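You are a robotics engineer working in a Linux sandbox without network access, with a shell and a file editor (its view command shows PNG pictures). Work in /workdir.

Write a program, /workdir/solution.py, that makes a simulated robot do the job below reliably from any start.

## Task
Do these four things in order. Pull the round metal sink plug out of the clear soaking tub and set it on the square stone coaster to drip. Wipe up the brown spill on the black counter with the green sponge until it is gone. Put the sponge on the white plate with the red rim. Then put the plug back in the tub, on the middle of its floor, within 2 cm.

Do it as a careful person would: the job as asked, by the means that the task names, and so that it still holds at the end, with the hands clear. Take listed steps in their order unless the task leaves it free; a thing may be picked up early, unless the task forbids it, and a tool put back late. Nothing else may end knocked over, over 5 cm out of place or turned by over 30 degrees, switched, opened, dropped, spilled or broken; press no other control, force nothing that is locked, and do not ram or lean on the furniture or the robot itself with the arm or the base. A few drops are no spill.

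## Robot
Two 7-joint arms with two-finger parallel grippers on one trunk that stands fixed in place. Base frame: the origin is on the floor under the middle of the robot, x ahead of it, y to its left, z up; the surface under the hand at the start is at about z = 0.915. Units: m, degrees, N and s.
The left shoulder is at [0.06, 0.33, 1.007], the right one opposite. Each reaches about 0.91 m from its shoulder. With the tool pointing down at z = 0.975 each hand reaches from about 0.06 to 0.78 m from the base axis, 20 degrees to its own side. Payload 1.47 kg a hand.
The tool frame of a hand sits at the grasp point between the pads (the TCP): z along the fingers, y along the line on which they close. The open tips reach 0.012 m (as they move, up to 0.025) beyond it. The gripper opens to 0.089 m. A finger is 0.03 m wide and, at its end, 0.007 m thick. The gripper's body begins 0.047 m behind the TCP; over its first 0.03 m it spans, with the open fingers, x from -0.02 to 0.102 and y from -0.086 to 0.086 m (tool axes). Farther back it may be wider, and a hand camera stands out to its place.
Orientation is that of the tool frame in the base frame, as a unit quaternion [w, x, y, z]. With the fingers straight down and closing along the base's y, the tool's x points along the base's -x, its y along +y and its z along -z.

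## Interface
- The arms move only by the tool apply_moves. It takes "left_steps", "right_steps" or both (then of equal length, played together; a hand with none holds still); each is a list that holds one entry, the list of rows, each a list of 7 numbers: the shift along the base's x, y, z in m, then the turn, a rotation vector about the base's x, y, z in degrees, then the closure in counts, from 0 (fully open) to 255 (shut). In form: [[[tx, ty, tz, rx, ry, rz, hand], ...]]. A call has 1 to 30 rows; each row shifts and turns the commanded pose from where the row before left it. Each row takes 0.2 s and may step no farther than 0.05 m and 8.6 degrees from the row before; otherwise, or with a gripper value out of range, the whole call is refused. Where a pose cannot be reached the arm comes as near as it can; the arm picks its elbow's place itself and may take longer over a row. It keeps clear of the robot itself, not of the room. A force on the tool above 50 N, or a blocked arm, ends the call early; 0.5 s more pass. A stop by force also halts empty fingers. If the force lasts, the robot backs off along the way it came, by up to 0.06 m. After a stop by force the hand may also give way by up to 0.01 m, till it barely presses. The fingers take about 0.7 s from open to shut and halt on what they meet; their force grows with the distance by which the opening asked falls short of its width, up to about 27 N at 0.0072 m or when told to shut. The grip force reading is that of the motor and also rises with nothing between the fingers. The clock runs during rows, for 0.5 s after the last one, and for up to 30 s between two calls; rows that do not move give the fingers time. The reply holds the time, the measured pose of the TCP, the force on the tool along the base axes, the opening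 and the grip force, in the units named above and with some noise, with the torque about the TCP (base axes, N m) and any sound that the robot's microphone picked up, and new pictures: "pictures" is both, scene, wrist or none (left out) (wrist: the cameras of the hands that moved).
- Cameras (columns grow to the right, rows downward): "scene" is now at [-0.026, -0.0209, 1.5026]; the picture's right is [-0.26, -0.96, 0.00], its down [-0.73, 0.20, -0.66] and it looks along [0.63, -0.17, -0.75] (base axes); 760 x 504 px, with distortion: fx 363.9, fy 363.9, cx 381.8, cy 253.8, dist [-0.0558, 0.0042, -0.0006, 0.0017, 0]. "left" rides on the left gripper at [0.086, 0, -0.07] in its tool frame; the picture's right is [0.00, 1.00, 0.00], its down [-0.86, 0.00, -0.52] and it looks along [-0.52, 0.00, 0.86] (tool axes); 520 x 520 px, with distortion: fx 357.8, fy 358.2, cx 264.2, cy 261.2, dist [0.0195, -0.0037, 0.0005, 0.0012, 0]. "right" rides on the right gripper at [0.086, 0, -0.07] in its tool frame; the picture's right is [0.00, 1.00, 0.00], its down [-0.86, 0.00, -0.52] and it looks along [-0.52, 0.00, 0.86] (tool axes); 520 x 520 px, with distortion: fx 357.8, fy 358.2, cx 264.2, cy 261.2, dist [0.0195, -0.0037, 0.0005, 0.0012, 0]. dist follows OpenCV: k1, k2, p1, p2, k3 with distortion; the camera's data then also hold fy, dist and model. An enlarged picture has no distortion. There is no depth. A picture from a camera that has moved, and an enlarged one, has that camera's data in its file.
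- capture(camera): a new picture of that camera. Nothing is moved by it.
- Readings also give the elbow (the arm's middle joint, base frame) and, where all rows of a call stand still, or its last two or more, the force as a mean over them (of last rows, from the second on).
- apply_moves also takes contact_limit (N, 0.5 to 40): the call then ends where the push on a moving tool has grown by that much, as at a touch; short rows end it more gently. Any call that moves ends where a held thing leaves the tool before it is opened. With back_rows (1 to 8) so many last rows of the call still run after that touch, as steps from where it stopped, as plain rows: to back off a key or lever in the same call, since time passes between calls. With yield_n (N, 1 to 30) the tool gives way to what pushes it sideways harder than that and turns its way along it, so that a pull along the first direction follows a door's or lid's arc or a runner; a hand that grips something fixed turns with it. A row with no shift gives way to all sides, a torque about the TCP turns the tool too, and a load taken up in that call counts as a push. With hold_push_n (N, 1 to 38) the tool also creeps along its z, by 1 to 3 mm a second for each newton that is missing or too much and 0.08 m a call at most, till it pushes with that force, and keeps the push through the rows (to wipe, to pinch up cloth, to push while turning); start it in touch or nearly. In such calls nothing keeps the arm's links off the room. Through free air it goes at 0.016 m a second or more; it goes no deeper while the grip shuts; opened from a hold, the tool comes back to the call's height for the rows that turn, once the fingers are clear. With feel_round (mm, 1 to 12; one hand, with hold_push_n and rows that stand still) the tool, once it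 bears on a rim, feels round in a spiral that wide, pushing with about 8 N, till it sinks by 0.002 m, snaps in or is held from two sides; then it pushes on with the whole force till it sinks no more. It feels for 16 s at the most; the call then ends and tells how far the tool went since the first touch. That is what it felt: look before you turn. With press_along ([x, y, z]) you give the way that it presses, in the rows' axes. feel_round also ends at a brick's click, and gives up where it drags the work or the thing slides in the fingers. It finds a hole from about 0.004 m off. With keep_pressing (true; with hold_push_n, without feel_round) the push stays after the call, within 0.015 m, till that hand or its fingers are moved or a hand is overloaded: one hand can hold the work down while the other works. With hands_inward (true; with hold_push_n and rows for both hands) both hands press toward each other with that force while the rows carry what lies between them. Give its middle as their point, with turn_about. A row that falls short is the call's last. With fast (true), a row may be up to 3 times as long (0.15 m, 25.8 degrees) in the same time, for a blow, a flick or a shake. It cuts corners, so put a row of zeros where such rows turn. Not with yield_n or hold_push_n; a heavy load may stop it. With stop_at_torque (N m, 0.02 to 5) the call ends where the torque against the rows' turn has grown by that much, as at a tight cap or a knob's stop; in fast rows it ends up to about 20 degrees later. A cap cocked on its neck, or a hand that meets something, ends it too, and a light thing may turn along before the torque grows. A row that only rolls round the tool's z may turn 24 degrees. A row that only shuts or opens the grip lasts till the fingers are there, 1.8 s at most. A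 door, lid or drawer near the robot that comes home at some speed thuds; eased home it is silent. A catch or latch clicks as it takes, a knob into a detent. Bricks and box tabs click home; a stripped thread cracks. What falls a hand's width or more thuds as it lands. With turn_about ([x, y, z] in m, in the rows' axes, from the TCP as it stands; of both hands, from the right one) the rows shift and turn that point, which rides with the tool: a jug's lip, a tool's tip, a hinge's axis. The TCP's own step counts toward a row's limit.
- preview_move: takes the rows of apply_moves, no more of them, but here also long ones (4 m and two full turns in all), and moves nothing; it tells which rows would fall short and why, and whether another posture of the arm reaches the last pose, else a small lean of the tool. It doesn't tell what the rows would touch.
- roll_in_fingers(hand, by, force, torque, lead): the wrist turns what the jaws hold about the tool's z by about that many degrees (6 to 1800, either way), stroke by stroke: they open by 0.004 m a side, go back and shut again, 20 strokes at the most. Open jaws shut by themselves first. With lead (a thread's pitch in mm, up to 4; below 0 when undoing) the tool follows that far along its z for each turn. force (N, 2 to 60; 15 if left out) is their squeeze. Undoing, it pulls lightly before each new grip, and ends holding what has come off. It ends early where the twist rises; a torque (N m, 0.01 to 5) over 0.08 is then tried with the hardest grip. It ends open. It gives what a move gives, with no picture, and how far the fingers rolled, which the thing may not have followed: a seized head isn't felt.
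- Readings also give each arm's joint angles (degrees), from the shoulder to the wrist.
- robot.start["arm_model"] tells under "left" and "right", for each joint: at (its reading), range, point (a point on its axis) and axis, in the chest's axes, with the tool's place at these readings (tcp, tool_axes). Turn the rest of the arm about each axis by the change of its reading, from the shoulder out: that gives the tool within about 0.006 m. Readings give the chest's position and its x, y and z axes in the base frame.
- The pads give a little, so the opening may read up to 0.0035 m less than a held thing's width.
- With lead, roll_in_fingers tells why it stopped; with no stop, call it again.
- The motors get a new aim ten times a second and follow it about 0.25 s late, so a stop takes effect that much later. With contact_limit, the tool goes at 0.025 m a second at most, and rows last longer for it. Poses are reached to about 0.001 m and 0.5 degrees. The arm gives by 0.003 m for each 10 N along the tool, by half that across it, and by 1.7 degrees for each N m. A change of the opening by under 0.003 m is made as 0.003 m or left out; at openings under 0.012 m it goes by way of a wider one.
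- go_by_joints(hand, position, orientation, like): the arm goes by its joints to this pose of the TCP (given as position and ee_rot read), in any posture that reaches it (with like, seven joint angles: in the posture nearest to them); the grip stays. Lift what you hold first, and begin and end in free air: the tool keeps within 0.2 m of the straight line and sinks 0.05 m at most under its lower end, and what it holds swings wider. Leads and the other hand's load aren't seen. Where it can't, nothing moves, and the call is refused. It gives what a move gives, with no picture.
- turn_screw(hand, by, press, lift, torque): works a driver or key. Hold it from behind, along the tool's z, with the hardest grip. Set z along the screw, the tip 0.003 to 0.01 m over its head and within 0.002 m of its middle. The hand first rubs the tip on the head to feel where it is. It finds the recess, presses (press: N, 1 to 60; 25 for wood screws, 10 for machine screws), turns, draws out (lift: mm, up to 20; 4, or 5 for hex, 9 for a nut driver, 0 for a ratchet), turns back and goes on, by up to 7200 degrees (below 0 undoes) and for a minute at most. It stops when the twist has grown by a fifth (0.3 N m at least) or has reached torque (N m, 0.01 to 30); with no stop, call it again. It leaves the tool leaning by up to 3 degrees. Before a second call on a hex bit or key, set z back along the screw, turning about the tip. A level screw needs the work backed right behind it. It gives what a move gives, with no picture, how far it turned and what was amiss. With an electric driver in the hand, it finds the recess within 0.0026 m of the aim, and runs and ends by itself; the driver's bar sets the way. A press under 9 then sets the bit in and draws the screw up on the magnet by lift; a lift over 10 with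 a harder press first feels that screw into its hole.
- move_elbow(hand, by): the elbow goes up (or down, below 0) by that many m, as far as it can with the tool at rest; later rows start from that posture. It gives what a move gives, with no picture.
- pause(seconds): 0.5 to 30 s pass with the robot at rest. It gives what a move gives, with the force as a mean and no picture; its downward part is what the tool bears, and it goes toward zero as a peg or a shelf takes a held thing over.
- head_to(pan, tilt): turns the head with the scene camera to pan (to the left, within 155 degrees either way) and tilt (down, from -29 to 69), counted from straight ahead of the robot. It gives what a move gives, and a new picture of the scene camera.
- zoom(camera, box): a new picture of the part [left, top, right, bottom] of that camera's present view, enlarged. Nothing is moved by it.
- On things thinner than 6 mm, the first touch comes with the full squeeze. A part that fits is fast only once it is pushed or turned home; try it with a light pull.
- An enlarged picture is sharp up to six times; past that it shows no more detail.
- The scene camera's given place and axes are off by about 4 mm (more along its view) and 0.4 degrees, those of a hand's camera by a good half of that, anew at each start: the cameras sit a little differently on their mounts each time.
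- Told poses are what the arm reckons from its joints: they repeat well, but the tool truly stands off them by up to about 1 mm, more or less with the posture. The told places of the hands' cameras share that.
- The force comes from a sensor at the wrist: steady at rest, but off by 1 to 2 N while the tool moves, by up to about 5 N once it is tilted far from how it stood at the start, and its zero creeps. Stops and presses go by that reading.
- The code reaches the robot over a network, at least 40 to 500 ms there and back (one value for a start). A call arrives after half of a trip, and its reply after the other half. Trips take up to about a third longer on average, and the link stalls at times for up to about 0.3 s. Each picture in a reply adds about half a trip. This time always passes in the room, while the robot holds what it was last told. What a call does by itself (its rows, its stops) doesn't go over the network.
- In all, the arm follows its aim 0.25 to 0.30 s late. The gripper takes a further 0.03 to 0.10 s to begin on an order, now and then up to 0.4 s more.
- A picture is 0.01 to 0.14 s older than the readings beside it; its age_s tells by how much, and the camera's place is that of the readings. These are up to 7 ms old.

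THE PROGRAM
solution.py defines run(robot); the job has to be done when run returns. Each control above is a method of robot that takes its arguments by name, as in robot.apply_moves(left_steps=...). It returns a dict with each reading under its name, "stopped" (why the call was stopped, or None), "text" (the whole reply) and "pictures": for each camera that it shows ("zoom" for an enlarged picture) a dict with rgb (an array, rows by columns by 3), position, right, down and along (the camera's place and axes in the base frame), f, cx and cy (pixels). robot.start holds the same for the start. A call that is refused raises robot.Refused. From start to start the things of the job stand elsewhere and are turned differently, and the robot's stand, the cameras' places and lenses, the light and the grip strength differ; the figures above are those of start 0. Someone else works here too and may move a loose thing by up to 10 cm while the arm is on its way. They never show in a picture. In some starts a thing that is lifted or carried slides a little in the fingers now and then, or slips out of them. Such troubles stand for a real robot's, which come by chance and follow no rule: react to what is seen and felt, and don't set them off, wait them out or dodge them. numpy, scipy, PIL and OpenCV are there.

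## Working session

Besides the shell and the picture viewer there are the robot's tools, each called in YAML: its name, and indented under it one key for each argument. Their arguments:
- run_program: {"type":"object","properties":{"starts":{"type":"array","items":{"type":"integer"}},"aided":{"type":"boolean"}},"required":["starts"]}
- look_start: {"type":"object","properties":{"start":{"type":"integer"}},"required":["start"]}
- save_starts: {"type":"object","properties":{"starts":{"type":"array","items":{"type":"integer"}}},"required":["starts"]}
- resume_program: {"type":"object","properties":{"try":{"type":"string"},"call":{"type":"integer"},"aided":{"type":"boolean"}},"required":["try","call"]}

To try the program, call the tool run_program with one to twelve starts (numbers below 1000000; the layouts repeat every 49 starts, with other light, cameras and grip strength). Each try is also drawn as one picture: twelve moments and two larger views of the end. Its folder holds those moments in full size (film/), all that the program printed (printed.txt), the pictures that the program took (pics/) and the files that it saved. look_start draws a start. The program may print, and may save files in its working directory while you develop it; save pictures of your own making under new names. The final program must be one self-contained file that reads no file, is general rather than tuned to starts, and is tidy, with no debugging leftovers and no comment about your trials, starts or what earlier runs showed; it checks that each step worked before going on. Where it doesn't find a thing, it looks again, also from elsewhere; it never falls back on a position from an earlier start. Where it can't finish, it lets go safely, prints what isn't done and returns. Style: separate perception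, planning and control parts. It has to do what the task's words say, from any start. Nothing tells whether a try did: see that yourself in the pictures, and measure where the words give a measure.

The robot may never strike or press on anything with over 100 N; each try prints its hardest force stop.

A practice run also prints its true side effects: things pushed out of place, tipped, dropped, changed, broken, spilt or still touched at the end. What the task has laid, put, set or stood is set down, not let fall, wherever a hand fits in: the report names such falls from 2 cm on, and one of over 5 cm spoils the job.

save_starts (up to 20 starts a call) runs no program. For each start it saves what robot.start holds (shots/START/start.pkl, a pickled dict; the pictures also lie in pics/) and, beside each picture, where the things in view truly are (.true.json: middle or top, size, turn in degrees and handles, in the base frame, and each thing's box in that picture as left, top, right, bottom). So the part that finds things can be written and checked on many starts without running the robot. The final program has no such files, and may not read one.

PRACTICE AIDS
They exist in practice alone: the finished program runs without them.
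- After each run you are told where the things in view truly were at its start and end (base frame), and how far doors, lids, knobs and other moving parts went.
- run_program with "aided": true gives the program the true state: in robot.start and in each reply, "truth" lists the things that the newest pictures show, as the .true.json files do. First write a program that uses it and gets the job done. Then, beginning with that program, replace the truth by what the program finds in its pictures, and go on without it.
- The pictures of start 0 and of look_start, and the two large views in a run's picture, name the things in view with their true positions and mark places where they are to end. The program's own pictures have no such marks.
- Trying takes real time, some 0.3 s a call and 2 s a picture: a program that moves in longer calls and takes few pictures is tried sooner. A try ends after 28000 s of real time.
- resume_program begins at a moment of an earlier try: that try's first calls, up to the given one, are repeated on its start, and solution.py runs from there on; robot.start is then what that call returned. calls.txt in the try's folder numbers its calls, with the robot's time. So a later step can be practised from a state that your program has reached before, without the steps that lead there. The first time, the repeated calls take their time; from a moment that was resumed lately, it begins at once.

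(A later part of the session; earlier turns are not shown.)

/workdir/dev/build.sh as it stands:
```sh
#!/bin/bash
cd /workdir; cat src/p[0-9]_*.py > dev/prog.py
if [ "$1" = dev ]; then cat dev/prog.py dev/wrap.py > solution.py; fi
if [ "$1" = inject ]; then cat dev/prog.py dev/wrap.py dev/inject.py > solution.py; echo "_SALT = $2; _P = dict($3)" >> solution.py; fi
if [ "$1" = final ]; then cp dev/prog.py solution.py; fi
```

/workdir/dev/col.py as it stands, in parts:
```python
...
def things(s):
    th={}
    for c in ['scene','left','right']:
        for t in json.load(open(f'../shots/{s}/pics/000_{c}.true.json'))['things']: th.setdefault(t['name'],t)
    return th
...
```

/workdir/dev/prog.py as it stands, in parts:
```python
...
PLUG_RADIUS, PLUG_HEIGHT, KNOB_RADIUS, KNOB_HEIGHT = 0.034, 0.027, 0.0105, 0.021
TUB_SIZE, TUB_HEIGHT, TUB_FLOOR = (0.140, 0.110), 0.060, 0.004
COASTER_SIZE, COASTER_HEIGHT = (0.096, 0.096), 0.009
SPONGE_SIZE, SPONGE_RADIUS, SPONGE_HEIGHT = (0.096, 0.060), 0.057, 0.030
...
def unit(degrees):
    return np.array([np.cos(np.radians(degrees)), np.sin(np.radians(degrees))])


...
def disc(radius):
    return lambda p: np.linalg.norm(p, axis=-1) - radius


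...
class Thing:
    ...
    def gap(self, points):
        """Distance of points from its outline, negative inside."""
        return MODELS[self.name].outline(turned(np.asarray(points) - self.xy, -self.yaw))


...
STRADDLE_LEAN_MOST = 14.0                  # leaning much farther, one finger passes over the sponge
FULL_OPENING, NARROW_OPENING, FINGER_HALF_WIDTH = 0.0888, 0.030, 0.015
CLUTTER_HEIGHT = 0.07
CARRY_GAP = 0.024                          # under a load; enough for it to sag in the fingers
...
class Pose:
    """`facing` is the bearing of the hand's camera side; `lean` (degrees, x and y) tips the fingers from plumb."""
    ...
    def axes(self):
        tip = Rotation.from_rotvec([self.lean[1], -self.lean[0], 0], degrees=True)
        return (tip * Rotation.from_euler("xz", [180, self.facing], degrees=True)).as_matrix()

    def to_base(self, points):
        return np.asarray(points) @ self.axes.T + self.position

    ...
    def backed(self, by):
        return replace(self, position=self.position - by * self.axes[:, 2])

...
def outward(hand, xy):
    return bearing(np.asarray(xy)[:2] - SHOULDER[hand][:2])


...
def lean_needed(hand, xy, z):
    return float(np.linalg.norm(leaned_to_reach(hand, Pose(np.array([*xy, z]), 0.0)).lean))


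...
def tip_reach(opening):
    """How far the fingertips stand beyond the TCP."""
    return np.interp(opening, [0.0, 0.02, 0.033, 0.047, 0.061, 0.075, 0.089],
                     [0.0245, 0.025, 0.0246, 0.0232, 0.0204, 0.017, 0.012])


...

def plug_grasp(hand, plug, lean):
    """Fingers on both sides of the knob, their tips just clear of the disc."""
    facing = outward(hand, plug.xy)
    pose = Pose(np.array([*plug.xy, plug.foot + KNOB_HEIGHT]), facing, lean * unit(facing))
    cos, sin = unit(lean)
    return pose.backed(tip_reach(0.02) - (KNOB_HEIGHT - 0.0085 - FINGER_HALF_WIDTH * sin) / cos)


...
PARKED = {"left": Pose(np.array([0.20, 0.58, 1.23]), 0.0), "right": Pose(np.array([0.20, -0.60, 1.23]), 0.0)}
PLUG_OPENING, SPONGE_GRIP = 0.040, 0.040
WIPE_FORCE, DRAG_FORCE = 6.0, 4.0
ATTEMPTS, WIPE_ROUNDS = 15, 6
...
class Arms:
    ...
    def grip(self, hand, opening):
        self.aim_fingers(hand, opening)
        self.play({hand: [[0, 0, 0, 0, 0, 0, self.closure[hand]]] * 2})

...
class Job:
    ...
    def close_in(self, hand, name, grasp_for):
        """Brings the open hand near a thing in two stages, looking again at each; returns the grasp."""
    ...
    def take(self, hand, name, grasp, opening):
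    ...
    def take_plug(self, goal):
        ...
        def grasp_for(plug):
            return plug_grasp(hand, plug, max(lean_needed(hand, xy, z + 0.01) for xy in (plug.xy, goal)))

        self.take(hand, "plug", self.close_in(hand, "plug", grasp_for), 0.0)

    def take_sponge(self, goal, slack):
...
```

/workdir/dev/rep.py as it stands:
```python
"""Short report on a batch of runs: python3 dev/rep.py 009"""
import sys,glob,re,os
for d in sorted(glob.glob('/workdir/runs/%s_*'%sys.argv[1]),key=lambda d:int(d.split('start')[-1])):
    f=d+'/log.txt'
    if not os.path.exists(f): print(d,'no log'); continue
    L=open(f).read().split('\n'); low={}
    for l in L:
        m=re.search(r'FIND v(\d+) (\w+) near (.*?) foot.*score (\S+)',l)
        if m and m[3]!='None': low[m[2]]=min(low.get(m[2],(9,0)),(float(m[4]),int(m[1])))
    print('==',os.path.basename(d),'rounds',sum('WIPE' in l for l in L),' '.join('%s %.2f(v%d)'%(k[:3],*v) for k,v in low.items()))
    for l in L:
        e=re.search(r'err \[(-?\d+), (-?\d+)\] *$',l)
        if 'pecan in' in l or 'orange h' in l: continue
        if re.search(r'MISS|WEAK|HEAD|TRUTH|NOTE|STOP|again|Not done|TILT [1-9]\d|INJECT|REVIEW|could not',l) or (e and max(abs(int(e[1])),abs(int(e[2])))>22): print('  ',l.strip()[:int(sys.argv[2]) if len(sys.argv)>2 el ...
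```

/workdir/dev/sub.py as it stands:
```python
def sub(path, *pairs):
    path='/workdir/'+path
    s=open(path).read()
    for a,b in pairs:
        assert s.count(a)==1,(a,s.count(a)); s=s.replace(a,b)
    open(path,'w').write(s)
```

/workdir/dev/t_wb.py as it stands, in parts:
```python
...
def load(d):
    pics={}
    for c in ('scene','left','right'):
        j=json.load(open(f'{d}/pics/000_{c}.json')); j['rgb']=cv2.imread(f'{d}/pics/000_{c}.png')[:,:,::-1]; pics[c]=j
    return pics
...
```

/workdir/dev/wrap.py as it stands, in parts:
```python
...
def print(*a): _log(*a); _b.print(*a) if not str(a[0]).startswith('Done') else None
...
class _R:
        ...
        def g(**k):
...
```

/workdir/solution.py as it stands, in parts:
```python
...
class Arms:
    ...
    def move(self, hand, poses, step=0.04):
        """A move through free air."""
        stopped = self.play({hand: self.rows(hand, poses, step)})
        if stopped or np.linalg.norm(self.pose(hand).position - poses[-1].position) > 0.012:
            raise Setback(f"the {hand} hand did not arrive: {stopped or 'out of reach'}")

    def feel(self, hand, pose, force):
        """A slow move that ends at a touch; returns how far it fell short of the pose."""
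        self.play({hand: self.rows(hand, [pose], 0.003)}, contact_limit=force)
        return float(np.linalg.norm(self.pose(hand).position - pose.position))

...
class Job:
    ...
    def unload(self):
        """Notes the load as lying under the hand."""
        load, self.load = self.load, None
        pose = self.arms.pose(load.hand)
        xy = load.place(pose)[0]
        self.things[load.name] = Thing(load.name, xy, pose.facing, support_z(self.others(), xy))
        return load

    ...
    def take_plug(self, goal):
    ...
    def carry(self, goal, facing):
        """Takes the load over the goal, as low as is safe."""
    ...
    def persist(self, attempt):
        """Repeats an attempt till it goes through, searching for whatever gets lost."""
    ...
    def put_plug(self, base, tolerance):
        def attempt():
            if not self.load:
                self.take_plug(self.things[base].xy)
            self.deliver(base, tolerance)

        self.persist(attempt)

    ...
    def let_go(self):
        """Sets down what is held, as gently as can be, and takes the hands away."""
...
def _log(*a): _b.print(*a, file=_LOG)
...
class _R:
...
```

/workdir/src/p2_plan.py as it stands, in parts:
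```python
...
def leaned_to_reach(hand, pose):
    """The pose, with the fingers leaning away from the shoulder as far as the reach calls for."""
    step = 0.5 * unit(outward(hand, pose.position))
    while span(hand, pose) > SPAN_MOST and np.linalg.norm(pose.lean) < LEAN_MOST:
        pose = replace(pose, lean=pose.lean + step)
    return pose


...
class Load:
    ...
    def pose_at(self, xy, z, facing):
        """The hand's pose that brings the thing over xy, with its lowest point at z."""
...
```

```bash
cd /workdir/dev; cut -c1-200 ../runs/019_start31/log.txt | head -70; python rep.py 019 150 | grep -v "start31" | awk '!/fingers met/' | head -60
```

```text
   GAINS {'scene': [1.0, 1.01, 1.06], 'right': [1.0, 1.03, 1.07], 'left': [1.04, 1.0, 1.02]}
  #1 t5 l n23  p[0.1999, 0.581, 1.2302] F[0.3, -0.1, -0.2] w0.0888 ff0.0 q4 97 q7 -36 el[-0.07, 0.35, 1.27] 
   SURVEY plate [0.337, -0.128] score 0.77 err [6, 5]
   SURVEY coaster [0.278, 0.128] score 0.89 err [3, 6]
   SURVEY sponge [0.743, 0.292] score 0.66 err [13, 12]
   SURVEY tub [0.465, 0.077] score 0.44 err [7, 7]
  #3 t18 l n16  p[0.4307, 0.0973, 1.1349] F[0.2, -0.3, -0.1] w0.0888 ff0.0 q4 123 q7 -8 el[-0.03, 0.34, 1.29] 
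   FIND v2 tub near None foot 0.915 -> [0.458, 0.074] yaw 90 score 0.99 err [0, 4] 
   FIND v3 plug near [0.458, 0.074] foot 0.919 -> [0.467, 0.077] yaw 0 score 0.48 err [9, 7] 
  #6 t26 l n7  p[0.4383, 0.292, 1.0949] F[0.0, 0.0, 0.2] w0.0888 ff0.1 q4 138 q7 -3 el[-0.08, 0.33, 1.27] 
Done: finding the things.
  #8 t29 l n7  p[0.4222, 0.1043, 1.0563] F[-0.1, 0.0, 0.0] w0.0400 ff0.0 q4 138 q7 -9 el[-0.04, 0.34, 1.29] 
   FIND v5 tub near [0.458, 0.074] foot 0.915 -> [0.457, 0.073] yaw 90 score 0.95 err [-1, 3] 
   FIND v5 plug near [0.467, 0.076] foot 0.919 -> [0.456, 0.071] yaw 0 score 0.81 err [-2, 1] 
  #10 t34 l n2  p[0.4317, 0.0868, 1.0025] F[0.1, -0.5, 0.1] w0.0400 ff0.0 q4 143 q7 -8 el[-0.01, 0.34, 1.3] 
   FIND v6 plug near [0.456, 0.071] foot 0.919 -> [0.457, 0.071] yaw 0 score 0.79 err [-1, 1] 
  #12 t35 l n1  p[0.4332, 0.0872, 1.0009] F[0.1, -0.2, 0.1] w0.0400 ff0.1 q4 142 q7 -8 el[-0.01, 0.33, 1.3] 
  #13 t39 l n17 {'contact_limit': 4.0} p[0.4446, 0.0794, 0.9732] F[-0.4, -0.1, 1.0] w0.0400 ff0.1 q4 143 q7 -8 el[0.01, 0.33, 1.3] touch
Trying again: the fingers met something above the plug.
  #14 t40 l n3  p[0.4103, 0.1014, 1.0556] F[0.0, -0.1, -0.3] w0.0400 ff0.0 q4 140 q7 -10 el[-0.05, 0.35, 1.28] 
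   truth plug [0.458, 0.07, 0.932] -> [0.467, 0.098, 0.932] tilt 0
   FIND v7 tub near [0.457, 0.073] foot 0.915 -> [0.457, 0.07] yaw 90 score 0.96 err [-1, 0] 
   FIND v7 plug near [0.456, 0.068] foot 0.919 -> [0.465, 0.1] yaw 0 score 0.84 err [-2, 2] 
  #16 t44 l n1  p[0.419, 0.1261, 1.057] F[0.2, 0.1, 0.1] w0.0400 ff0.2 q4 140 q7 -8 el[-0.05, 0.35, 1.28] 
   FIND v8 tub near [0.457, 0.07] foot 0.915 -> [0.456, 0.072] yaw 90 score 0.96 err [-2, 2] 
   FIND v8 plug near [0.465, 0.102] foot 0.919 -> [0.465, 0.099] yaw 0 score 0.83 err [-2, 1] 
  #18 t49 l n2  p[0.4402, 0.1138, 1.0025] F[-0.7, 0.8, 2.8] w0.0404 ff0.4 q4 143 q7 -8 el[-0.02, 0.34, 1.29] 
   FIND v9 plug near [0.465, 0.099] foot 0.919 -> [0.465, 0.1] yaw 0 score 0.80 err [-2, 2] 
  #20 t51 l n1  p[0.4401, 0.1139, 1.0024] F[-1.1, 0.6, 4.0] w0.0400 ff0.2 q4 144 q7 -8 el[-0.02, 0.34, 1.29] 
  #21 t52 l n17 {'contact_limit': 4.0} p[0.4402, 0.113, 1.0018] F[-0.1, -0.6, 0.1] w0.0400 ff0.1 q4 144 q7 -8 el[-0.02, 0.34, 1.29] touch
Trying again: the fingers met something above the plug.
  #22 t53 l n2  p[0.4174, 0.1267, 1.0563] F[-0.1, -0.4, 0.3] w0.0400 ff0.1 q4 140 q7 -9 el[-0.06, 0.35, 1.28] 
   FIND v10 tub near [0.456, 0.072] foot 0.915 -> [0.456, 0.075] yaw 90 score 0.96 err [-2, 3] 
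   FIND v10 plug near [0.465, 0.102] foot 0.919 -> [0.465, 0.102] yaw 0 score 0.83 err [-2, 1] 
  #24 t58 l n2  p[0.4408, 0.1159, 1.0028] F[-0.8, 0.7, 2.6] w0.0404 ff0.7 q4 144 q7 -8 el[-0.02, 0.34, 1.29] 
   FIND v11 plug near [0.465, 0.102] foot 0.919 -> [0.465, 0.101] yaw 0 score 0.81 err [-2, 1] 
  #26 t60 l n1  p[0.4407, 0.1155, 1.0025] F[-0.4, 1.7, 4.4] w0.0404 ff0.8 q4 144 q7 -8 el[-0.02, 0.34, 1.29] 
  #27 t61 l n17 {'contact_limit': 4.0} p[0.4409, 0.1151, 1.0026] F[0.3, -0.4, 2.7] w0.0400 ff0.1 q4 144 q7 -7 el[-0.02, 0.34, 1.29] touch
Trying again: the fingers met something above the plug.
  #28 t62 l n2  p[0.4177, 0.1278, 1.055] F[-0.1, 0.2, -0.1] w0.0400 ff0.1 q4 141 q7 -9 el[-0.05, 0.35, 1.28] 
   FIND v12 tub near [0.456, 0.075] foot 0.915 -> [0.457, 0.074] yaw 90 score 0.95 err [-2, 3] 
   FIND v12 plug near [0.466, 0.101] foot 0.919 -> [0.466, 0.102] yaw 0 score 0.83 err [-1, 2] 
  #30 t66 l n2  p[0.4406, 0.1157, 1.0031] F[-1.2, -0.3, 2.4] w0.0400 ff0.1 q4 144 q7 -8 el[-0.02, 0.34, 1.29] 
   FIND v13 plug near [0.466, 0.102] foot 0.919 -> [0.465, 0.101] yaw 0 score 0.81 err [-3, 1] 
  #32 t68 l n1  p[0.4403, 0.1152, 1.0024] F[-1.0, 1.7, 4.1] w0.0404 ff1.8 q4 144 q7 -8 el[-0.02, 0.34, 1.29] 
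  #33 t69 l n17 {'contact_limit': 4.0} p[0.4403, 0.1149, 1.0028] F[0.7, -1.0, 2.2] w0.0400 ff0.0 q4 144 q7 -8 el[-0.02, 0.34, 1.29] touch
Trying again: the fingers met something above the plug.
  #34 t70 l n2  p[0.4178, 0.1281, 1.0556] F[0.1, -0.1, 0.2] w0.0400 ff0.1 q4 141 q7 -8 el[-0.06, 0.35, 1.28] 
   FIND v14 tub near [0.457, 0.074] foot 0.915 -> [0.458, 0.074] yaw 90 score 0.96 err [-1, 3] 
   FIND v14 plug near [0.466, 0.101] foot 0.919 -> [0.467, 0.102] yaw 0 score 0.83 err [-1, 2] 
  #36 t74 l n2  p[0.442, 0.1156, 1.003] F[-0.3, 0.2, 3.4] w0.0400 ff0.1 q4 143 q7 -8 el[-0.02, 0.34, 1.29] 
   FIND v15 plug near [0.467, 0.102] foot 0.919 -> [0.466, 0.1] yaw 0 score 0.81 err [-2, 0] 
  #38 t76 l n1  p[0.4419, 0.1151, 1.0027] F[0.3, 1.2, 4.8] w0.0404 ff0.8 q4 144 q7 -7 el[-0.02, 0.34, 1.29] 
  #39 t77 l n17 {'contact_limit': 4.0} p[0.442, 0.1139, 1.003] F[1.1, -1.5, 1.8] w0.0400 ff0.1 q4 143 q7 -7 el[-0.02, 0.34, 1.3] touch
Trying again: the fingers met something above the plug.
  #40 t78 l n2  p[0.4173, 0.1276, 1.0552] F[-0.2, -0.6, 0.0] w0.0400 ff0.1 q4 141 q7 -8 el[-0.06, 0.35, 1.28] 
   FIND v16 tub near [0.458, 0.074] foot 0.915 -> [0.459, 0.073] yaw 90 score 0.96 err [-1, 2] 
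   FIND v16 plug near [0.467, 0.1] foot 0.919 -> [0.467, 0.101] yaw 0 score 0.83 err [-1, 1] 
  #42 t82 l n2  p[0.4423, 0.1152, 1.0028] F[-1.4, 0.1, 3.7] w0.0400 ff0.3 q4 143 q7 -8 el[-0.02, 0.34, 1.3] 
   FIND v17 plug near [0.467, 0.101] foot 0.919 -> [0.467, 0.1] yaw 0 score 0.81 err [-2, 1] 
  #44 t83 l n1  p[0.4423, 0.1143, 1.0026] F[-1.4, 1.3, 3.8] w0.0404 ff0.9 q4 143 q7 -8 el[-0.02, 0.34, 1.3] 
  #45 t84 l n17 {'contact_limit': 4.0} p[0.4423, 0.1138, 1.0026] F[1.1, -2.3, 2.0] w0.0400 ff0.1 q4 144 q7 -8 el[-0.02, 0.34, 1.3] touch
Trying again: the fingers met something above the plug.
  #46 t86 l n2  p[0.4189, 0.1277, 1.0553] F[-0.1, -0.2, 0.3] w0.0400 ff0.1 q4 140 q7 -8 el[-0.05, 0.35, 1.28] 
   FIND v18 tub near [0.459, 0.073] foot 0.915 -> [0.458, 0.074] yaw 90 score 0.95 err [-1, 2] 
   FIND v18 plug near [0.466, 0.101] foot 0.919 -> [0.467, 0.102] yaw 0 score 0.83 err [-1, 1] 
  #48 t89 l n2  p[0.4425, 0.1157, 1.0027] F[-0.7, -0.1, 2.7] w0.0400 ff0.3 q4 143 q7 -8 el[-0.02, 0.34, 1.3] 
   FIND v19 plug near [0.467, 0.102] foot 0.919 -> [0.467, 0.102] yaw 0 score 0.80 err [-2, 1] 
  #50 t91 l n1  p[0.4423, 0.1156, 1.0025] F[1.6, -0.1, 3.4] w0.0404 ff0.7 q4 144 q7 -8 el[-0.02, 0.34, 1.29] 
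  #51 t92 l n17 {'contact_limit': 4.0} p[0.4422, 0.115, 1.0029] F[1.7, -2.0, 2.9] w0.0400 ff0.1 q4 144 q7 -8 el[-0.02, 0.34, 1.29] touch
   Not done: setting the plug on the coaster, wiping up the spill, putting the sponge on the plate, putting the plug back in the tub, checking the result
   HEAD [[-0.008, -0.008, 0.0]] {'left': [3, 0, 0, 3, 0, 0, 0, -3, 0, 0, -3, 0, 3, 0, 0, 3, -3, 0, 0, -3, 0, 0, -3, 0, 3, -3, 0, 0, -3, 0, 3, -3, 0, 3, 0
== 019_start33 rounds 3 plu 0.53(v30) tub 0.59(v19) coa 0.82(v12) pla 0.74(v35) spo 0.90(v32)
   #19 t41 l n6  p[0.7239, 0.1021, 1.029] F[-0.2, 0.2, 0.0] w0.0000 ff19.9 q4 48 q7 0 el[0.29, 0.25, 1.18] STOP stopped in row 5 (left hand): the held th
   Trying again: the plug is not in the fingers.
   HEAD [[0.003, 0.001, 0.0], [0.002, 0.001, 0.0], [0.005, 0.0, 0.0], [0.008, -0.001, 0.0], [0.002, -0.001, 0.0]] {'left': [3, 3, 6, 3, 3, 9, 6, 3, 6, 0,
== 019_start57 rounds 3 plu 0.54(v24) tub 0.63(v12) coa 0.77(v7) pla 0.77(v21) spo 0.89(v25)
   HEAD [[0.007, 0.004, 0.0], [0.011, 0.004, 0.0], [0.006, 0.002, 0.0], [0.017, 0.001, 0.0], [0.011, 0.001, 0.0]] {'left': [6, 3, 6, 0, 0, -3, 6, 6, 3, 9
== 019_start82 rounds 2 plu 0.54(v8) tub 0.57(v14) coa 0.79(v14) pla 0.78(v25) spo 0.86(v25)
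   SURVEY sponge [0.857, 0.28] score 0.73 err [-23, 0]
   HEAD [[0.007, 0.002, 0.0], [0.01, -0.003, 0.0], [0.005, 0.0, 0.0], [0.018, 0.001, 0.0], [0.005, -0.005, 0.0]] {'left': [3, 0, 3, -6, -6, 3, 0, 0, 0, 0
== 019_start120 rounds 5 plu 0.54(v35) tub 0.54(v34) coa 0.76(v7) pla 0.77(v31) spo 0.94(v34)
   HEAD [[0.0, -0.002, 0.0], [-0.005, -0.002, 0.0], [0.0, 0.002, 0.0], [0.005, -0.003, 0.0], [-0.001, 0.001, 0.0]] {'left': [6, 6, 6, -3, -3, 9, 3, 6, 3,
== 019_start180 rounds 2 plu 0.46(v24) tub 0.57(v20) coa 0.79(v7) pla 0.69(v25) spo 0.90(v25)
   FIND v24 plug near [0.467, 0.056] foot 0.924 -> [0.467, 0.056] yaw 0 score 0.46 err [-2, 1] WEAK
   HEAD [[-0.005, -0.004, 0.0], [-0.011, -0.002, 0.0], [-0.003, -0.001, 0.0], [0.0, -0.007, 0.0], [-0.011, -0.001, 0.0]] {'left': [3, 3, 9, 0, 0, 9, 6, 6
== 019_start229 rounds 2 plu 0.55(v23) tub 0.56(v18) coa 0.80(v14) pla 0.68(v25) spo 0.92(v25)
   REVIEW v6 coaster [0.474 0.062] -> [0.458 0.052]
   REVIEW v6 plate [ 0.541 -0.198] -> [ 0.527 -0.208]
   HEAD [[-0.014, -0.007, 0.0], [-0.017, -0.011, 0.0], [-0.01, -0.006, 0.0], [-0.009, -0.01, 0.0], [-0.018, -0.005, 0.0]] {'left': [0, -3, 0, -9, -9, 0, 
== 019_start278 rounds 2 plu 0.60(v23) tub 0.57(v14) coa 0.82(v14) pla 0.73(v25) spo 0.91(v28)
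   HEAD [[-0.0, -0.002, 0.0], [-0.002, -0.0, 0.0], [0.002, -0.001, 0.0], [0.006, -0.002, 0.0], [-0.002, -0.005, 0.0]] {'left': [3, 3, 6, 0, 0, 9, 6, 6, 3
```

View /workdir/runs/019_start31/film.png

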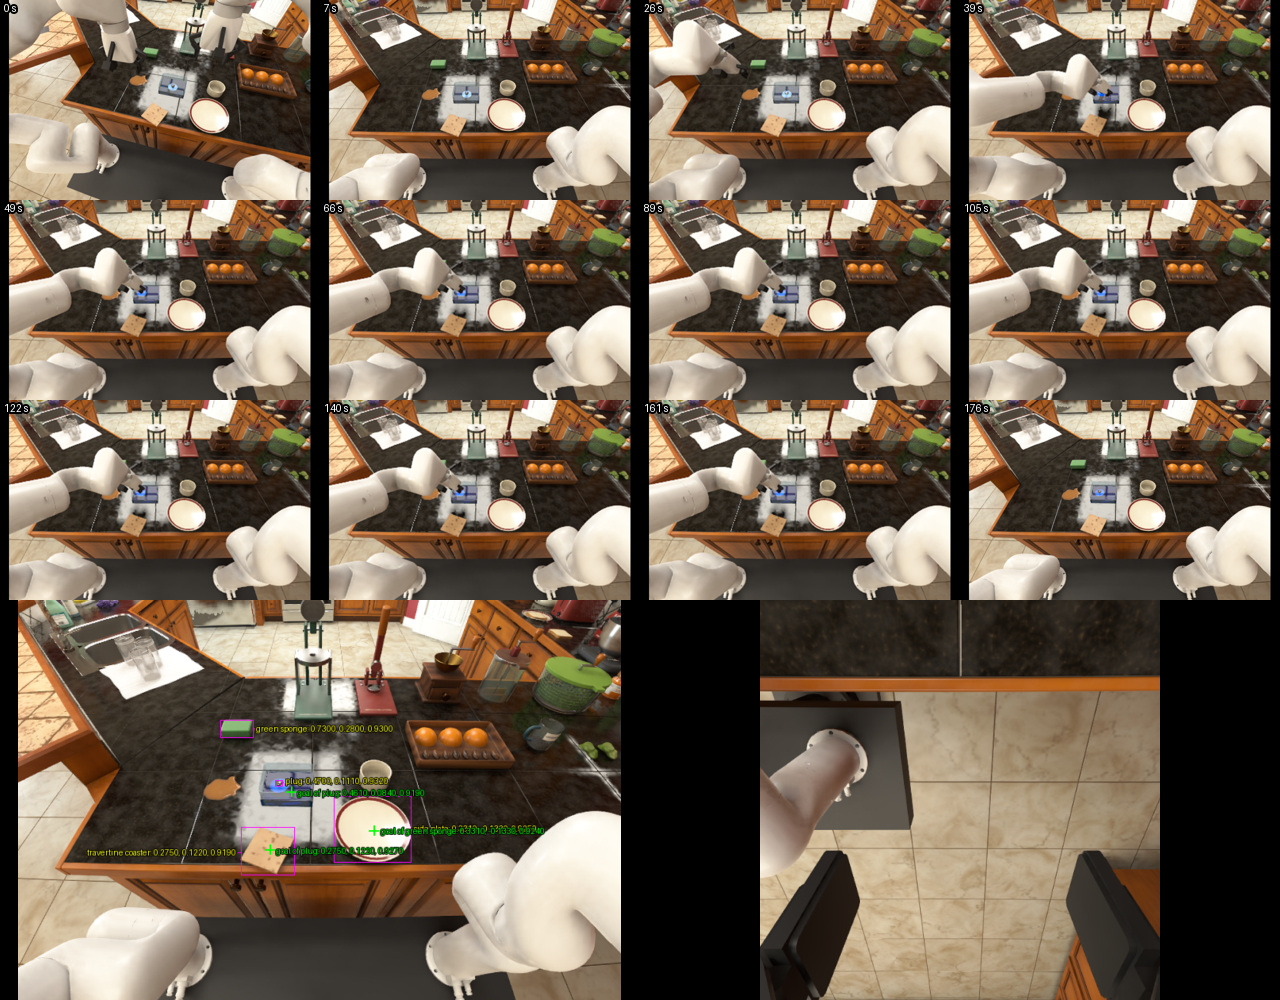

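```bash
cd /workdir/dev; grep -E "MESS|WIPE" ../runs/019_start120/log.txt; grep -n -B8 -A3 "p\[.*0\.959" ../runs/014_start115/log.txt | cut -c1-170 | head -30; python - <<'E'
from sub import sub
sub('src/p2_plan.py',
('''FULL_OPENING, NARROW_OPENING, FINGER_HALF_WIDTH = 0.0888, 0.030, 0.015
''','''FULL_OPENING, PLUG_OPENING, NARROW_OPENING = 0.0888, 0.040, 0.030
FINGER_HALF_WIDTH = 0.015
'''),
('''def plug_grasp(hand, plug, lean):
    """Fingers on both sides of the knob, their tips just clear of the disc."""
    facing = outward(hand, plug.xy)
    pose = Pose(np.array([*plug.xy, plug.foot + KNOB_HEIGHT]), facing, lean * unit(facing))
    cos, sin = unit(lean)
    return pose.backed(tip_reach(0.02) - (KNOB_HEIGHT - 0.0085 - FINGER_HALF_WIDTH * sin) / cos)
''','''def rim_room(pose, tub):
    """How far the fingers, opened for the plug, keep off the tub's rim."""
    corners = pose.to_base([(x * FINGER_HALF_WIDTH, y * (PLUG_OPENING / 2 + 0.02), 0) for x in (-1, 1) for y in (-1, 1)])
    along = pose.axes[:, 2]
    gaps = tub.gap((corners + np.outer(tub.foot + TUB_HEIGHT - corners[:, 2], along / along[2]))[:, :2])
    return -gaps.max() - TUB_WALL if tub.gap(pose.position[:2]) < 0 else gaps.min()


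def plug_grasp(hand, plug, lean, tub):
    """Fingers on both sides of the knob, their tips just clear of the disc, turned as far as the tub calls for."""
    ahead = outward(hand, plug.xy)
    cos, sin = unit(lean)
    grasps = []
    for turn in sorted(range(-90, 91, 10), key=abs):
        pose = Pose(np.array([*plug.xy, plug.foot + KNOB_HEIGHT]), ahead + turn, lean * unit(ahead))
        low_side = np.abs(unit(turn)) @ (FINGER_HALF_WIDTH, NARROW_OPENING / 2 + 0.007)
        grasps.append(pose.backed(tip_reach(0.02) - (KNOB_HEIGHT - 0.0085 - low_side * sin) / cos))
    return max(grasps, key=lambda grasp: min(rim_room(grasp, tub), 0.0))
'''))
sub('src/p0_head.py',
('''TUB_SIZE, TUB_HEIGHT, TUB_FLOOR = (0.140, 0.110), 0.060, 0.004
''','''TUB_SIZE, TUB_HEIGHT, TUB_FLOOR, TUB_WALL = (0.140, 0.110), 0.060, 0.004, 0.003
'''))
sub('src/p3_ctrl.py',
('''PLUG_OPENING, SPONGE_GRIP = 0.040, 0.040
''','''SPONGE_GRIP = 0.040
'''),
('''            return plug_grasp(hand, plug, max(lean_needed(hand, xy, z + 0.01) for xy in (plug.xy, goal)))

        self.take(hand, "plug", self.close_in(hand, "plug", grasp_for), 0.0)
''','''            lean = max(lean_needed(hand, xy, z + 0.01) for xy in (plug.xy, goal))
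            return plug_grasp(hand, plug, lean, self.things["tub"])

        grasp = self.close_in(hand, "plug", grasp_for)
        if rim_room(grasp, self.things["tub"]) < 0.006:
            self.arms.grip(hand, NARROW_OPENING)
        self.take(hand, "plug", grasp, 0.0)
'''))
E
cd ..; dev/build.sh dev; cd dev; python lint.py; python - <<'E'
import prog as P, numpy as np
for c,lean in (((0.46,0.07),0),((0.65,0.07),0),((0.731,0.07),9),((0.46,0.07),25)):
    tub=P.Thing('tub',np.array(c),90,P.COUNTER_Z); print(c,lean)
    for d in ((0,0),(0,0.032),(0,-0.032),(0.017,0.03),(-0.017,0.03),(0.017,-0.03),(-0.017,-0.03),(-0.017,0),(-0.092,0)):
        plug=P.Thing('plug',tub.xy+d,0,0.919); g=P.plug_grasp('left',plug,lean,tub)
        print('   ',d,'turn %.0f room %.3f z %.3f'%(g.facing-P.outward('left',plug.xy),P.rim_room(g,tub),g.position[2]))
E
```

```text
   MESS v15 round 0 predicted 1.0000 puddles 1688 dirt 1.000 cells 3692
   WIPE facing 9 length 1.24 left 0.052  (0.2s)
   MESS v17 round 1 predicted 0.0520 puddles 0 dirt 0.149 cells 2492
   WIPE facing -71 length 1.59 left 0.005  (0.2s)
   MESS v19 round 2 predicted 0.0050 puddles 0 dirt 0.012 cells 357
   WIPE facing -41 length 0.68 left 0.003  (0.3s)
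   MESS v21 round 3 predicted 0.0032 puddles 0 dirt 0.030 cells 67
   WIPE facing 39 length 0.10 left 0.005  (0.2s)
   MESS v23 round 4 predicted 0.0045 puddles 0 dirt 0.029 cells 45
   WIPE facing 39 length 0.09 left 0.006  (0.2s)
   MESS v25 round 5 predicted 0.0055 puddles 0 dirt 0.006 cells 0
20-   FIND v6 tub near [0.549, 0.058] foot 0.915 -> [0.55, 0.061] yaw 90 score 0.89 err [0, 5] 
21-   FIND v6 plug near [0.549, 0.064] foot 0.919 -> [0.555, 0.092] yaw 0 score 0.75 err [-2, 6] 
22-  #14 t35 l n1  p[0.5551, 0.0922, 1.0636] F[0.0, -0.1, -0.4] w0.0396 ff0.0 q4 83 q7 0 el[0.17, 0.28, 1.28] 
23-   FIND v7 tub near [0.55, 0.061] foot 0.915 -> [0.549, 0.062] yaw 90 score 0.87 err [-1, 6] 
24-   FIND v7 plug near [0.554, 0.093] foot 0.919 -> [0.555, 0.09] yaw 0 score 0.75 err [-2, 4] 
25-  #16 t39 l n2  p[0.5538, 0.0904, 1.0024] F[0.0, 0.2, -0.1] w0.0396 ff0.0 q4 93 q7 1 el[0.17, 0.28, 1.28] 
26-   FIND v8 plug near [0.555, 0.09] foot 0.919 -> [0.554, 0.091] yaw 0 score 0.77 err [-3, 5] 
27-  #18 t40 l n1  p[0.5539, 0.0905, 1.0024] F[0.4, 0.0, -0.4] w0.0396 ff0.0 q4 93 q7 1 el[0.17, 0.28, 1.28] 
28:  #19 t44 l n17 {'contact_limit': 4.0} p[0.5543, 0.0907, 0.9592] F[-0.2, -0.4, 0.4] w0.0396 ff0.1 q4 99 q7 1 el[0.18, 0.28, 1.28] touch
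29-  #20 t45 l n1  p[0.5543, 0.0906, 0.9614] F[0.0, 0.0, -0.2] w0.0396 ff0.0 q4 99 q7 1 el[0.18, 0.28, 1.28] 
30-  #21 t46 l n2  p[0.5543, 0.0906, 0.9614] F[0.0, 0.1, -0.4] w0.0205 ff28.0 q4 99 q7 1 el[0.18, 0.28, 1.28] 
31-   FIND v9 coaster near [0.38, 0.014] foot 0.915 -> [0.374, 0.022] yaw 84 score 0.90 err [-5, 4] 
undefined {}
unused ['run']
odd attrs []
long [620] 1452 lines
(0.46, 0.07) 0
    (0, 0) turn 0 room 0.018 z 0.953
    (0, 0.032) turn -30 room 0.002 z 0.953
    (0, -0.032) turn -20 room 0.000 z 0.953
    (0.017, 0.03) turn 70 room -0.003 z 0.953
    (-0.017, 0.03) turn -10 room -0.003 z 0.953
    (0.017, -0.03) turn -10 room -0.004 z 0.953
    (-0.017, -0.03) turn 80 room -0.003 z 0.953
    (-0.017, 0) turn 0 room 0.000 z 0.953
    (-0.092, 0) turn 10 room 0.004 z 0.953
(0.65, 0.07) 0
    (0, 0) turn 0 room 0.022 z 0.953
    (0, 0.032) turn -40 room 0.003 z 0.953
    (0, -0.032) turn -30 room 0.000 z 0.953
    (0.017, 0.03) turn -20 room -0.003 z 0.953
    (-0.017, 0.03) turn -20 room -0.003 z 0.953
    (0.017, -0.03) turn 70 room -0.004 z 0.953
    (-0.017, -0.03) turn 70 room -0.003 z 0.953
    (-0.017, 0) turn 0 room 0.005 z 0.953
    (-0.092, 0) turn 0 room 0.005 z 0.953
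(0.731, 0.07) 9
    (0, 0) turn 0 room 0.018 z 0.955
    (0, 0.032) turn -50 room 0.004 z 0.956
    (0, -0.032) turn -30 room 0.001 z 0.956
    (0.017, 0.03) turn -70 room -0.001 z 0.956
    (-0.017, 0.03) turn 20 room -0.005 z 0.956
    (0.017, -0.03) turn 70 room 0.000 z 0.956
    (-0.017, -0.03) turn 20 room -0.002 z 0.956
    (-0.017, 0) turn 0 room 0.001 z 0.955
    (-0.092, 0) turn 0 room 0.012 z 0.955
(0.46, 0.07) 25
    (0, 0) turn 0 room 0.003 z 0.956
    (0, 0.032) turn -60 room -0.006 z 0.961
    (0, -0.032) turn 0 room 0.002 z 0.956
    (0.017, 0.03) turn -40 room 0.001 z 0.961
    (-0.017, 0.03) turn 30 room -0.014 z 0.960
    (0.017, -0.03) turn 0 room 0.004 z 0.956
    (-0.017, -0.03) turn 30 room 0.003 z 0.960
    (-0.017, 0) turn 30 room 0.004 z 0.960
    (-0.092, 0) turn 0 room 0.011 z 0.956
```

```bash
cd /workdir/dev; python - <<'E'
from sub import sub
sub('src/p2_plan.py',
('''    corners = pose.to_base([(x * FINGER_HALF_WIDTH, y * (PLUG_OPENING / 2 + 0.02), 0) for x in (-1, 1) for y in (-1, 1)])
''','''    outer = PLUG_OPENING / 2 + 0.02
    corners = pose.to_base([(x * FINGER_HALF_WIDTH, y * outer, 0) for x in (-1, 1) for y in (-1, 1)])
'''),
('''min(rim_room(grasp, tub), 0.0))''','''min(rim_room(grasp, tub), 0.003))'''))
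E
cd ..; dev/build.sh dev; (cd dev; python lint.py); cat > dev/exp_wall.py <<'E'

_pg = plug_grasp
_FORCE = [0.0]
def plug_grasp(hand, plug, lean, tub): return _pg(hand, plug, max(lean, _FORCE[0]), tub)
def run(robot):
    job = Job(_R(robot)); job.persist(job.survey); A = job.arms
    far = job.things['tub'].xy[0] > 0.6
    cases = [((0, 0.031), 0), ((0.016, 0.029), 0), ((-0.016, 0.029), 0), ((-0.016, -0.029), 0), ((0.016, -0.029), 0)]
    if not far: cases += [((0.008, 0.029), 20)]
    goal = job.things['coaster'].xy
    job.persist(lambda: job.take_plug(goal))
    for d, lean in cases:
        hand = job.load.hand; tub = job.things['tub']; xy = tub.xy + d
        facing = _pg(hand, Thing('plug', xy, 0, 0.919), float(np.linalg.norm(job.load.lean)), tub).facing
        job.carry(tub.xy, facing)
        A.feel(hand, job.load.pose_at(tub.xy, 0.925, facing), 3.0)
        A.feel(hand, job.load.pose_at(xy, 0.925, facing), 2.0)
        A.feel(hand, job.load.pose_at(xy, 0.912, facing), 3.0)
        job.unload(); A.grip(hand, 0.03); A.move(hand, [leaned_to_reach(hand, A.pose(hand).backed(0.11))], 0.02)
        _FORCE[0] = lean; _log('   INJECT case', d, lean)
        try:
            job.persist(lambda: job.take_plug(goal))
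        except Stuck:
            print('FAILED', d, lean); break
        print('took', d, lean, 'z %.4f' % A.pose(job.load.hand).position[2], 'turn %.0f' % (A.pose(job.load.hand).facing - outward(job.load.hand, xy)), 'tub', job.things['tub'].xy.round(3))
    _FORCE[0] = 0
    job.put_plug('coaster', 0.014); job.let_go()
E
cat dev/exp_wall.py >> solution.py
```

```text
undefined {}
unused ['run']
odd attrs []
long [] 1453 lines
```

run_program:
  starts: [80,82,57,9]
  aided: true

```text
start 80: the program ran to its end; ended at 236 s after 112 calls; force stops 0; side effects: none; picture: runs/020_start80/film.png
truly, at the start (base frame, m): plug middle [0.458, 0.07, 0.932], turned -90.0 degrees; travertine coaster middle [0.275, 0.122, 0.919], turned 159.0 degrees; green sponge middle [0.73, 0.28, 0.93]; side plate middle [0.331, -0.133, 0.925], turned 0.0 degrees; soak tub top [0.458, 0.07, 0.919], turned -90.0 degrees; soaking tub middle [0.458, 0.07, 0.945], turned -90.0 degrees; nut dish middle [0.498, -0.16, 0.938], turned -90.0 degrees
truly, at the end (base frame, m): plug middle [0.278, 0.123, 0.937], turned -124.0 degrees; travertine coaster middle [0.275, 0.122, 0.919], turned 159.0 degrees; green sponge middle [0.73, 0.28, 0.93]; side plate middle [0.331, -0.133, 0.925], turned 0.0 degrees; soak tub top [0.46, 0.071, 0.919], turned -90.0 degrees
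took (0, 0.031) 0 z 0.9528 turn -30 tub [0.461 0.071]
took (0.016, 0.029) 0 z 0.9516 turn 70 tub [0.459 0.071]
took (-0.016, 0.029) 0 z 0.9526 turn 30 tub [0.462 0.075]
took (-0.016, -0.029) 0 z 0.9540 turn 30 tub [0.46  0.074]
took (0.016, -0.029) 0 z 0.9529 turn 30 tub [0.461 0.072]
took (0.008, 0.029) 20 z 0.9606 turn -40 tub [0.463 0.072]

start 82: the program ran to its end; ended at 326 s after 122 calls; force stops 0; side effects: none; picture: runs/020_start82/film.png
truly, at the start (base frame, m): plug middle [0.731, 0.07, 0.932], turned -90.0 degrees; travertine coaster middle [0.465, 0.055, 0.919], turned -64.0 degrees; green sponge middle [0.88, 0.28, 0.93]; side plate middle [0.521, -0.204, 0.925], turned -57.0 degrees; soak tub top [0.731, 0.07, 0.919], turned -90.0 degrees
truly, at the end (base frame, m): plug middle [0.463, 0.054, 0.937], turned 14.0 degrees; travertine coaster middle [0.465, 0.055, 0.919], turned -64.0 degrees; green sponge middle [0.88, 0.28, 0.93]; side plate middle [0.521, -0.204, 0.925], turned -57.0 degrees
took (0, 0.031) 0 z 0.9553 turn -50 tub [0.73  0.074]
took (0.016, 0.029) 0 z 0.9574 turn -70 tub [0.733 0.073]
took (-0.016, 0.029) 0 z 0.9538 turn -69 tub [0.728 0.073]
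took (-0.016, -0.029) 0 z 0.9539 turn 20 tub [0.729 0.071]
Trying again: the fingers met something above the plug.
Trying again: the plug is not in the fingers.
took (0.016, -0.029) 0 z 0.9572 turn 20 tub [0.727 0.072]

start 57: the program ran to its end; ended at 359 s after 160 calls; force stops 0; side effects: something was spilt; picture: runs/020_start57/film.png
truly, at the start (base frame, m): plug middle [0.648, 0.07, 0.932], turned -90.0 degrees; travertine coaster middle [0.272, 0.144, 0.919], turned 155.0 degrees; green sponge middle [0.68, 0.28, 0.93]; side plate middle [0.333, -0.11, 0.925], turned -146.0 degrees; soak tub top [0.648, 0.07, 0.919], turned -90.0 degrees; pecan in its shell middle [0.545, -0.463, 0.931], turned -82.0 degrees; pecan in its shell middle [0.545, -0.495, 0.931], turned -94.0 degrees; pecan in its shell middle [0.545, -0.431, 0.931], turned -92.0 degrees; pecan in its shell middle [0.545, -0.527, 0.931], turned -94.0 degrees; pecan in its shell middle [0.545, -0.399, 0.931], turned -96.0 degrees; pecan in its shell middle [0.545, -0.559, 0.931], turned -82.0 degrees; pecan in its shell middle [0.545, -0.367, 0.931], turned -83.0 degrees; pecan in its shell middle [0.545, -0.335, 0.931], turned -90.0 degrees; wooden fruit tray middle [0.6, -0.45, 0.932], turned -90.0 degrees; orange half middle [0.635, -0.443, 0.939], turned -90.0 degrees; orange half middle [0.635, -0.531, 0.939], turned -90.0 degrees
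truly, at the end (base frame, m): plug middle [0.275, 0.14, 0.937], turned 31.0 degrees; travertine coaster middle [0.272, 0.144, 0.919], turned 155.0 degrees; green sponge middle [0.68, 0.28, 0.93]; side plate middle [0.333, -0.11, 0.925], turned -146.0 degrees; soak tub top [0.65, 0.073, 0.919], turned -91.0 degrees
truly, parts that move: citrus press lever turns from 0 (shut) to 92 (open) degrees: 0 at the start, 0 to 0 on the way, 0 at the end; pecan cracker lever turns from 0 (shut) to 92 (open) degrees: 0 at the start, 0 to 0 on the way, 0 at the end
took (0, 0.031) 0 z 0.9533 turn -20 tub [0.645 0.076]
Trying again: the fingers met something above the plug.
Trying again: the fingers met something above the plug.
Trying again: the fingers met something above the plug.
Trying again: the fingers met something above the plug.
Trying again: the fingers met something above the plug.
Trying again: the fingers met something above the plug.
took (0.016, 0.029) 0 z 0.9521 turn -70 tub [0.649 0.078]
Trying again: the fingers met something above the plug.
Trying again: the fingers met something above the plug.
took (-0.016, 0.029) 0 z 0.9522 turn -69 tub [0.644 0.075]
took (-0.016, -0.029) 0 z 0.9536 turn -30 tub [0.651 0.076]
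took (0.016, -0.029) 0 z 0.9532 turn 69 tub [0.648 0.071]

start 9: the program ran to its end; ended at 307 s after 112 calls; force stops 0; side effects: none; picture: runs/020_start9/film.png
truly, at the start (base frame, m): plug middle [0.448, -0.03, 0.932], turned -90.0 degrees; travertine coaster middle [0.264, -0.187, 0.919], turned 30.0 degrees; green sponge middle [0.68, 0.18, 0.93]; side plate middle [0.294, -0.391, 0.925], turned -12.0 degrees; soak tub top [0.448, -0.03, 0.919], turned -90.0 degrees; soaking tub middle [0.448, -0.03, 0.945], turned -90.0 degrees; nut dish middle [0.488, -0.26, 0.938], turned -90.0 degrees
truly, at the end (base frame, m): plug middle [0.264, -0.187, 0.937], turned -174.0 degrees; travertine coaster middle [0.264, -0.187, 0.919], turned 30.0 degrees; green sponge middle [0.68, 0.18, 0.93]; side plate middle [0.294, -0.391, 0.925], turned -12.0 degrees; soak tub top [0.448, -0.03, 0.919], turned -90.0 degrees
took (0, 0.031) 0 z 0.9516 turn -20 tub [ 0.449 -0.029]
took (0.016, 0.029) 0 z 0.9523 turn -10 tub [ 0.447 -0.033]
took (-0.016, 0.029) 0 z 0.9528 turn 40 tub [ 0.45  -0.029]
took (-0.016, -0.029) 0 z 0.9533 turn 0 tub [ 0.449 -0.031]
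took (0.016, -0.029) 0 z 0.9519 turn 40 tub [ 0.447 -0.031]
took (0.008, 0.029) 20 z 0.9599 turn -40 tub [ 0.45  -0.029]
```

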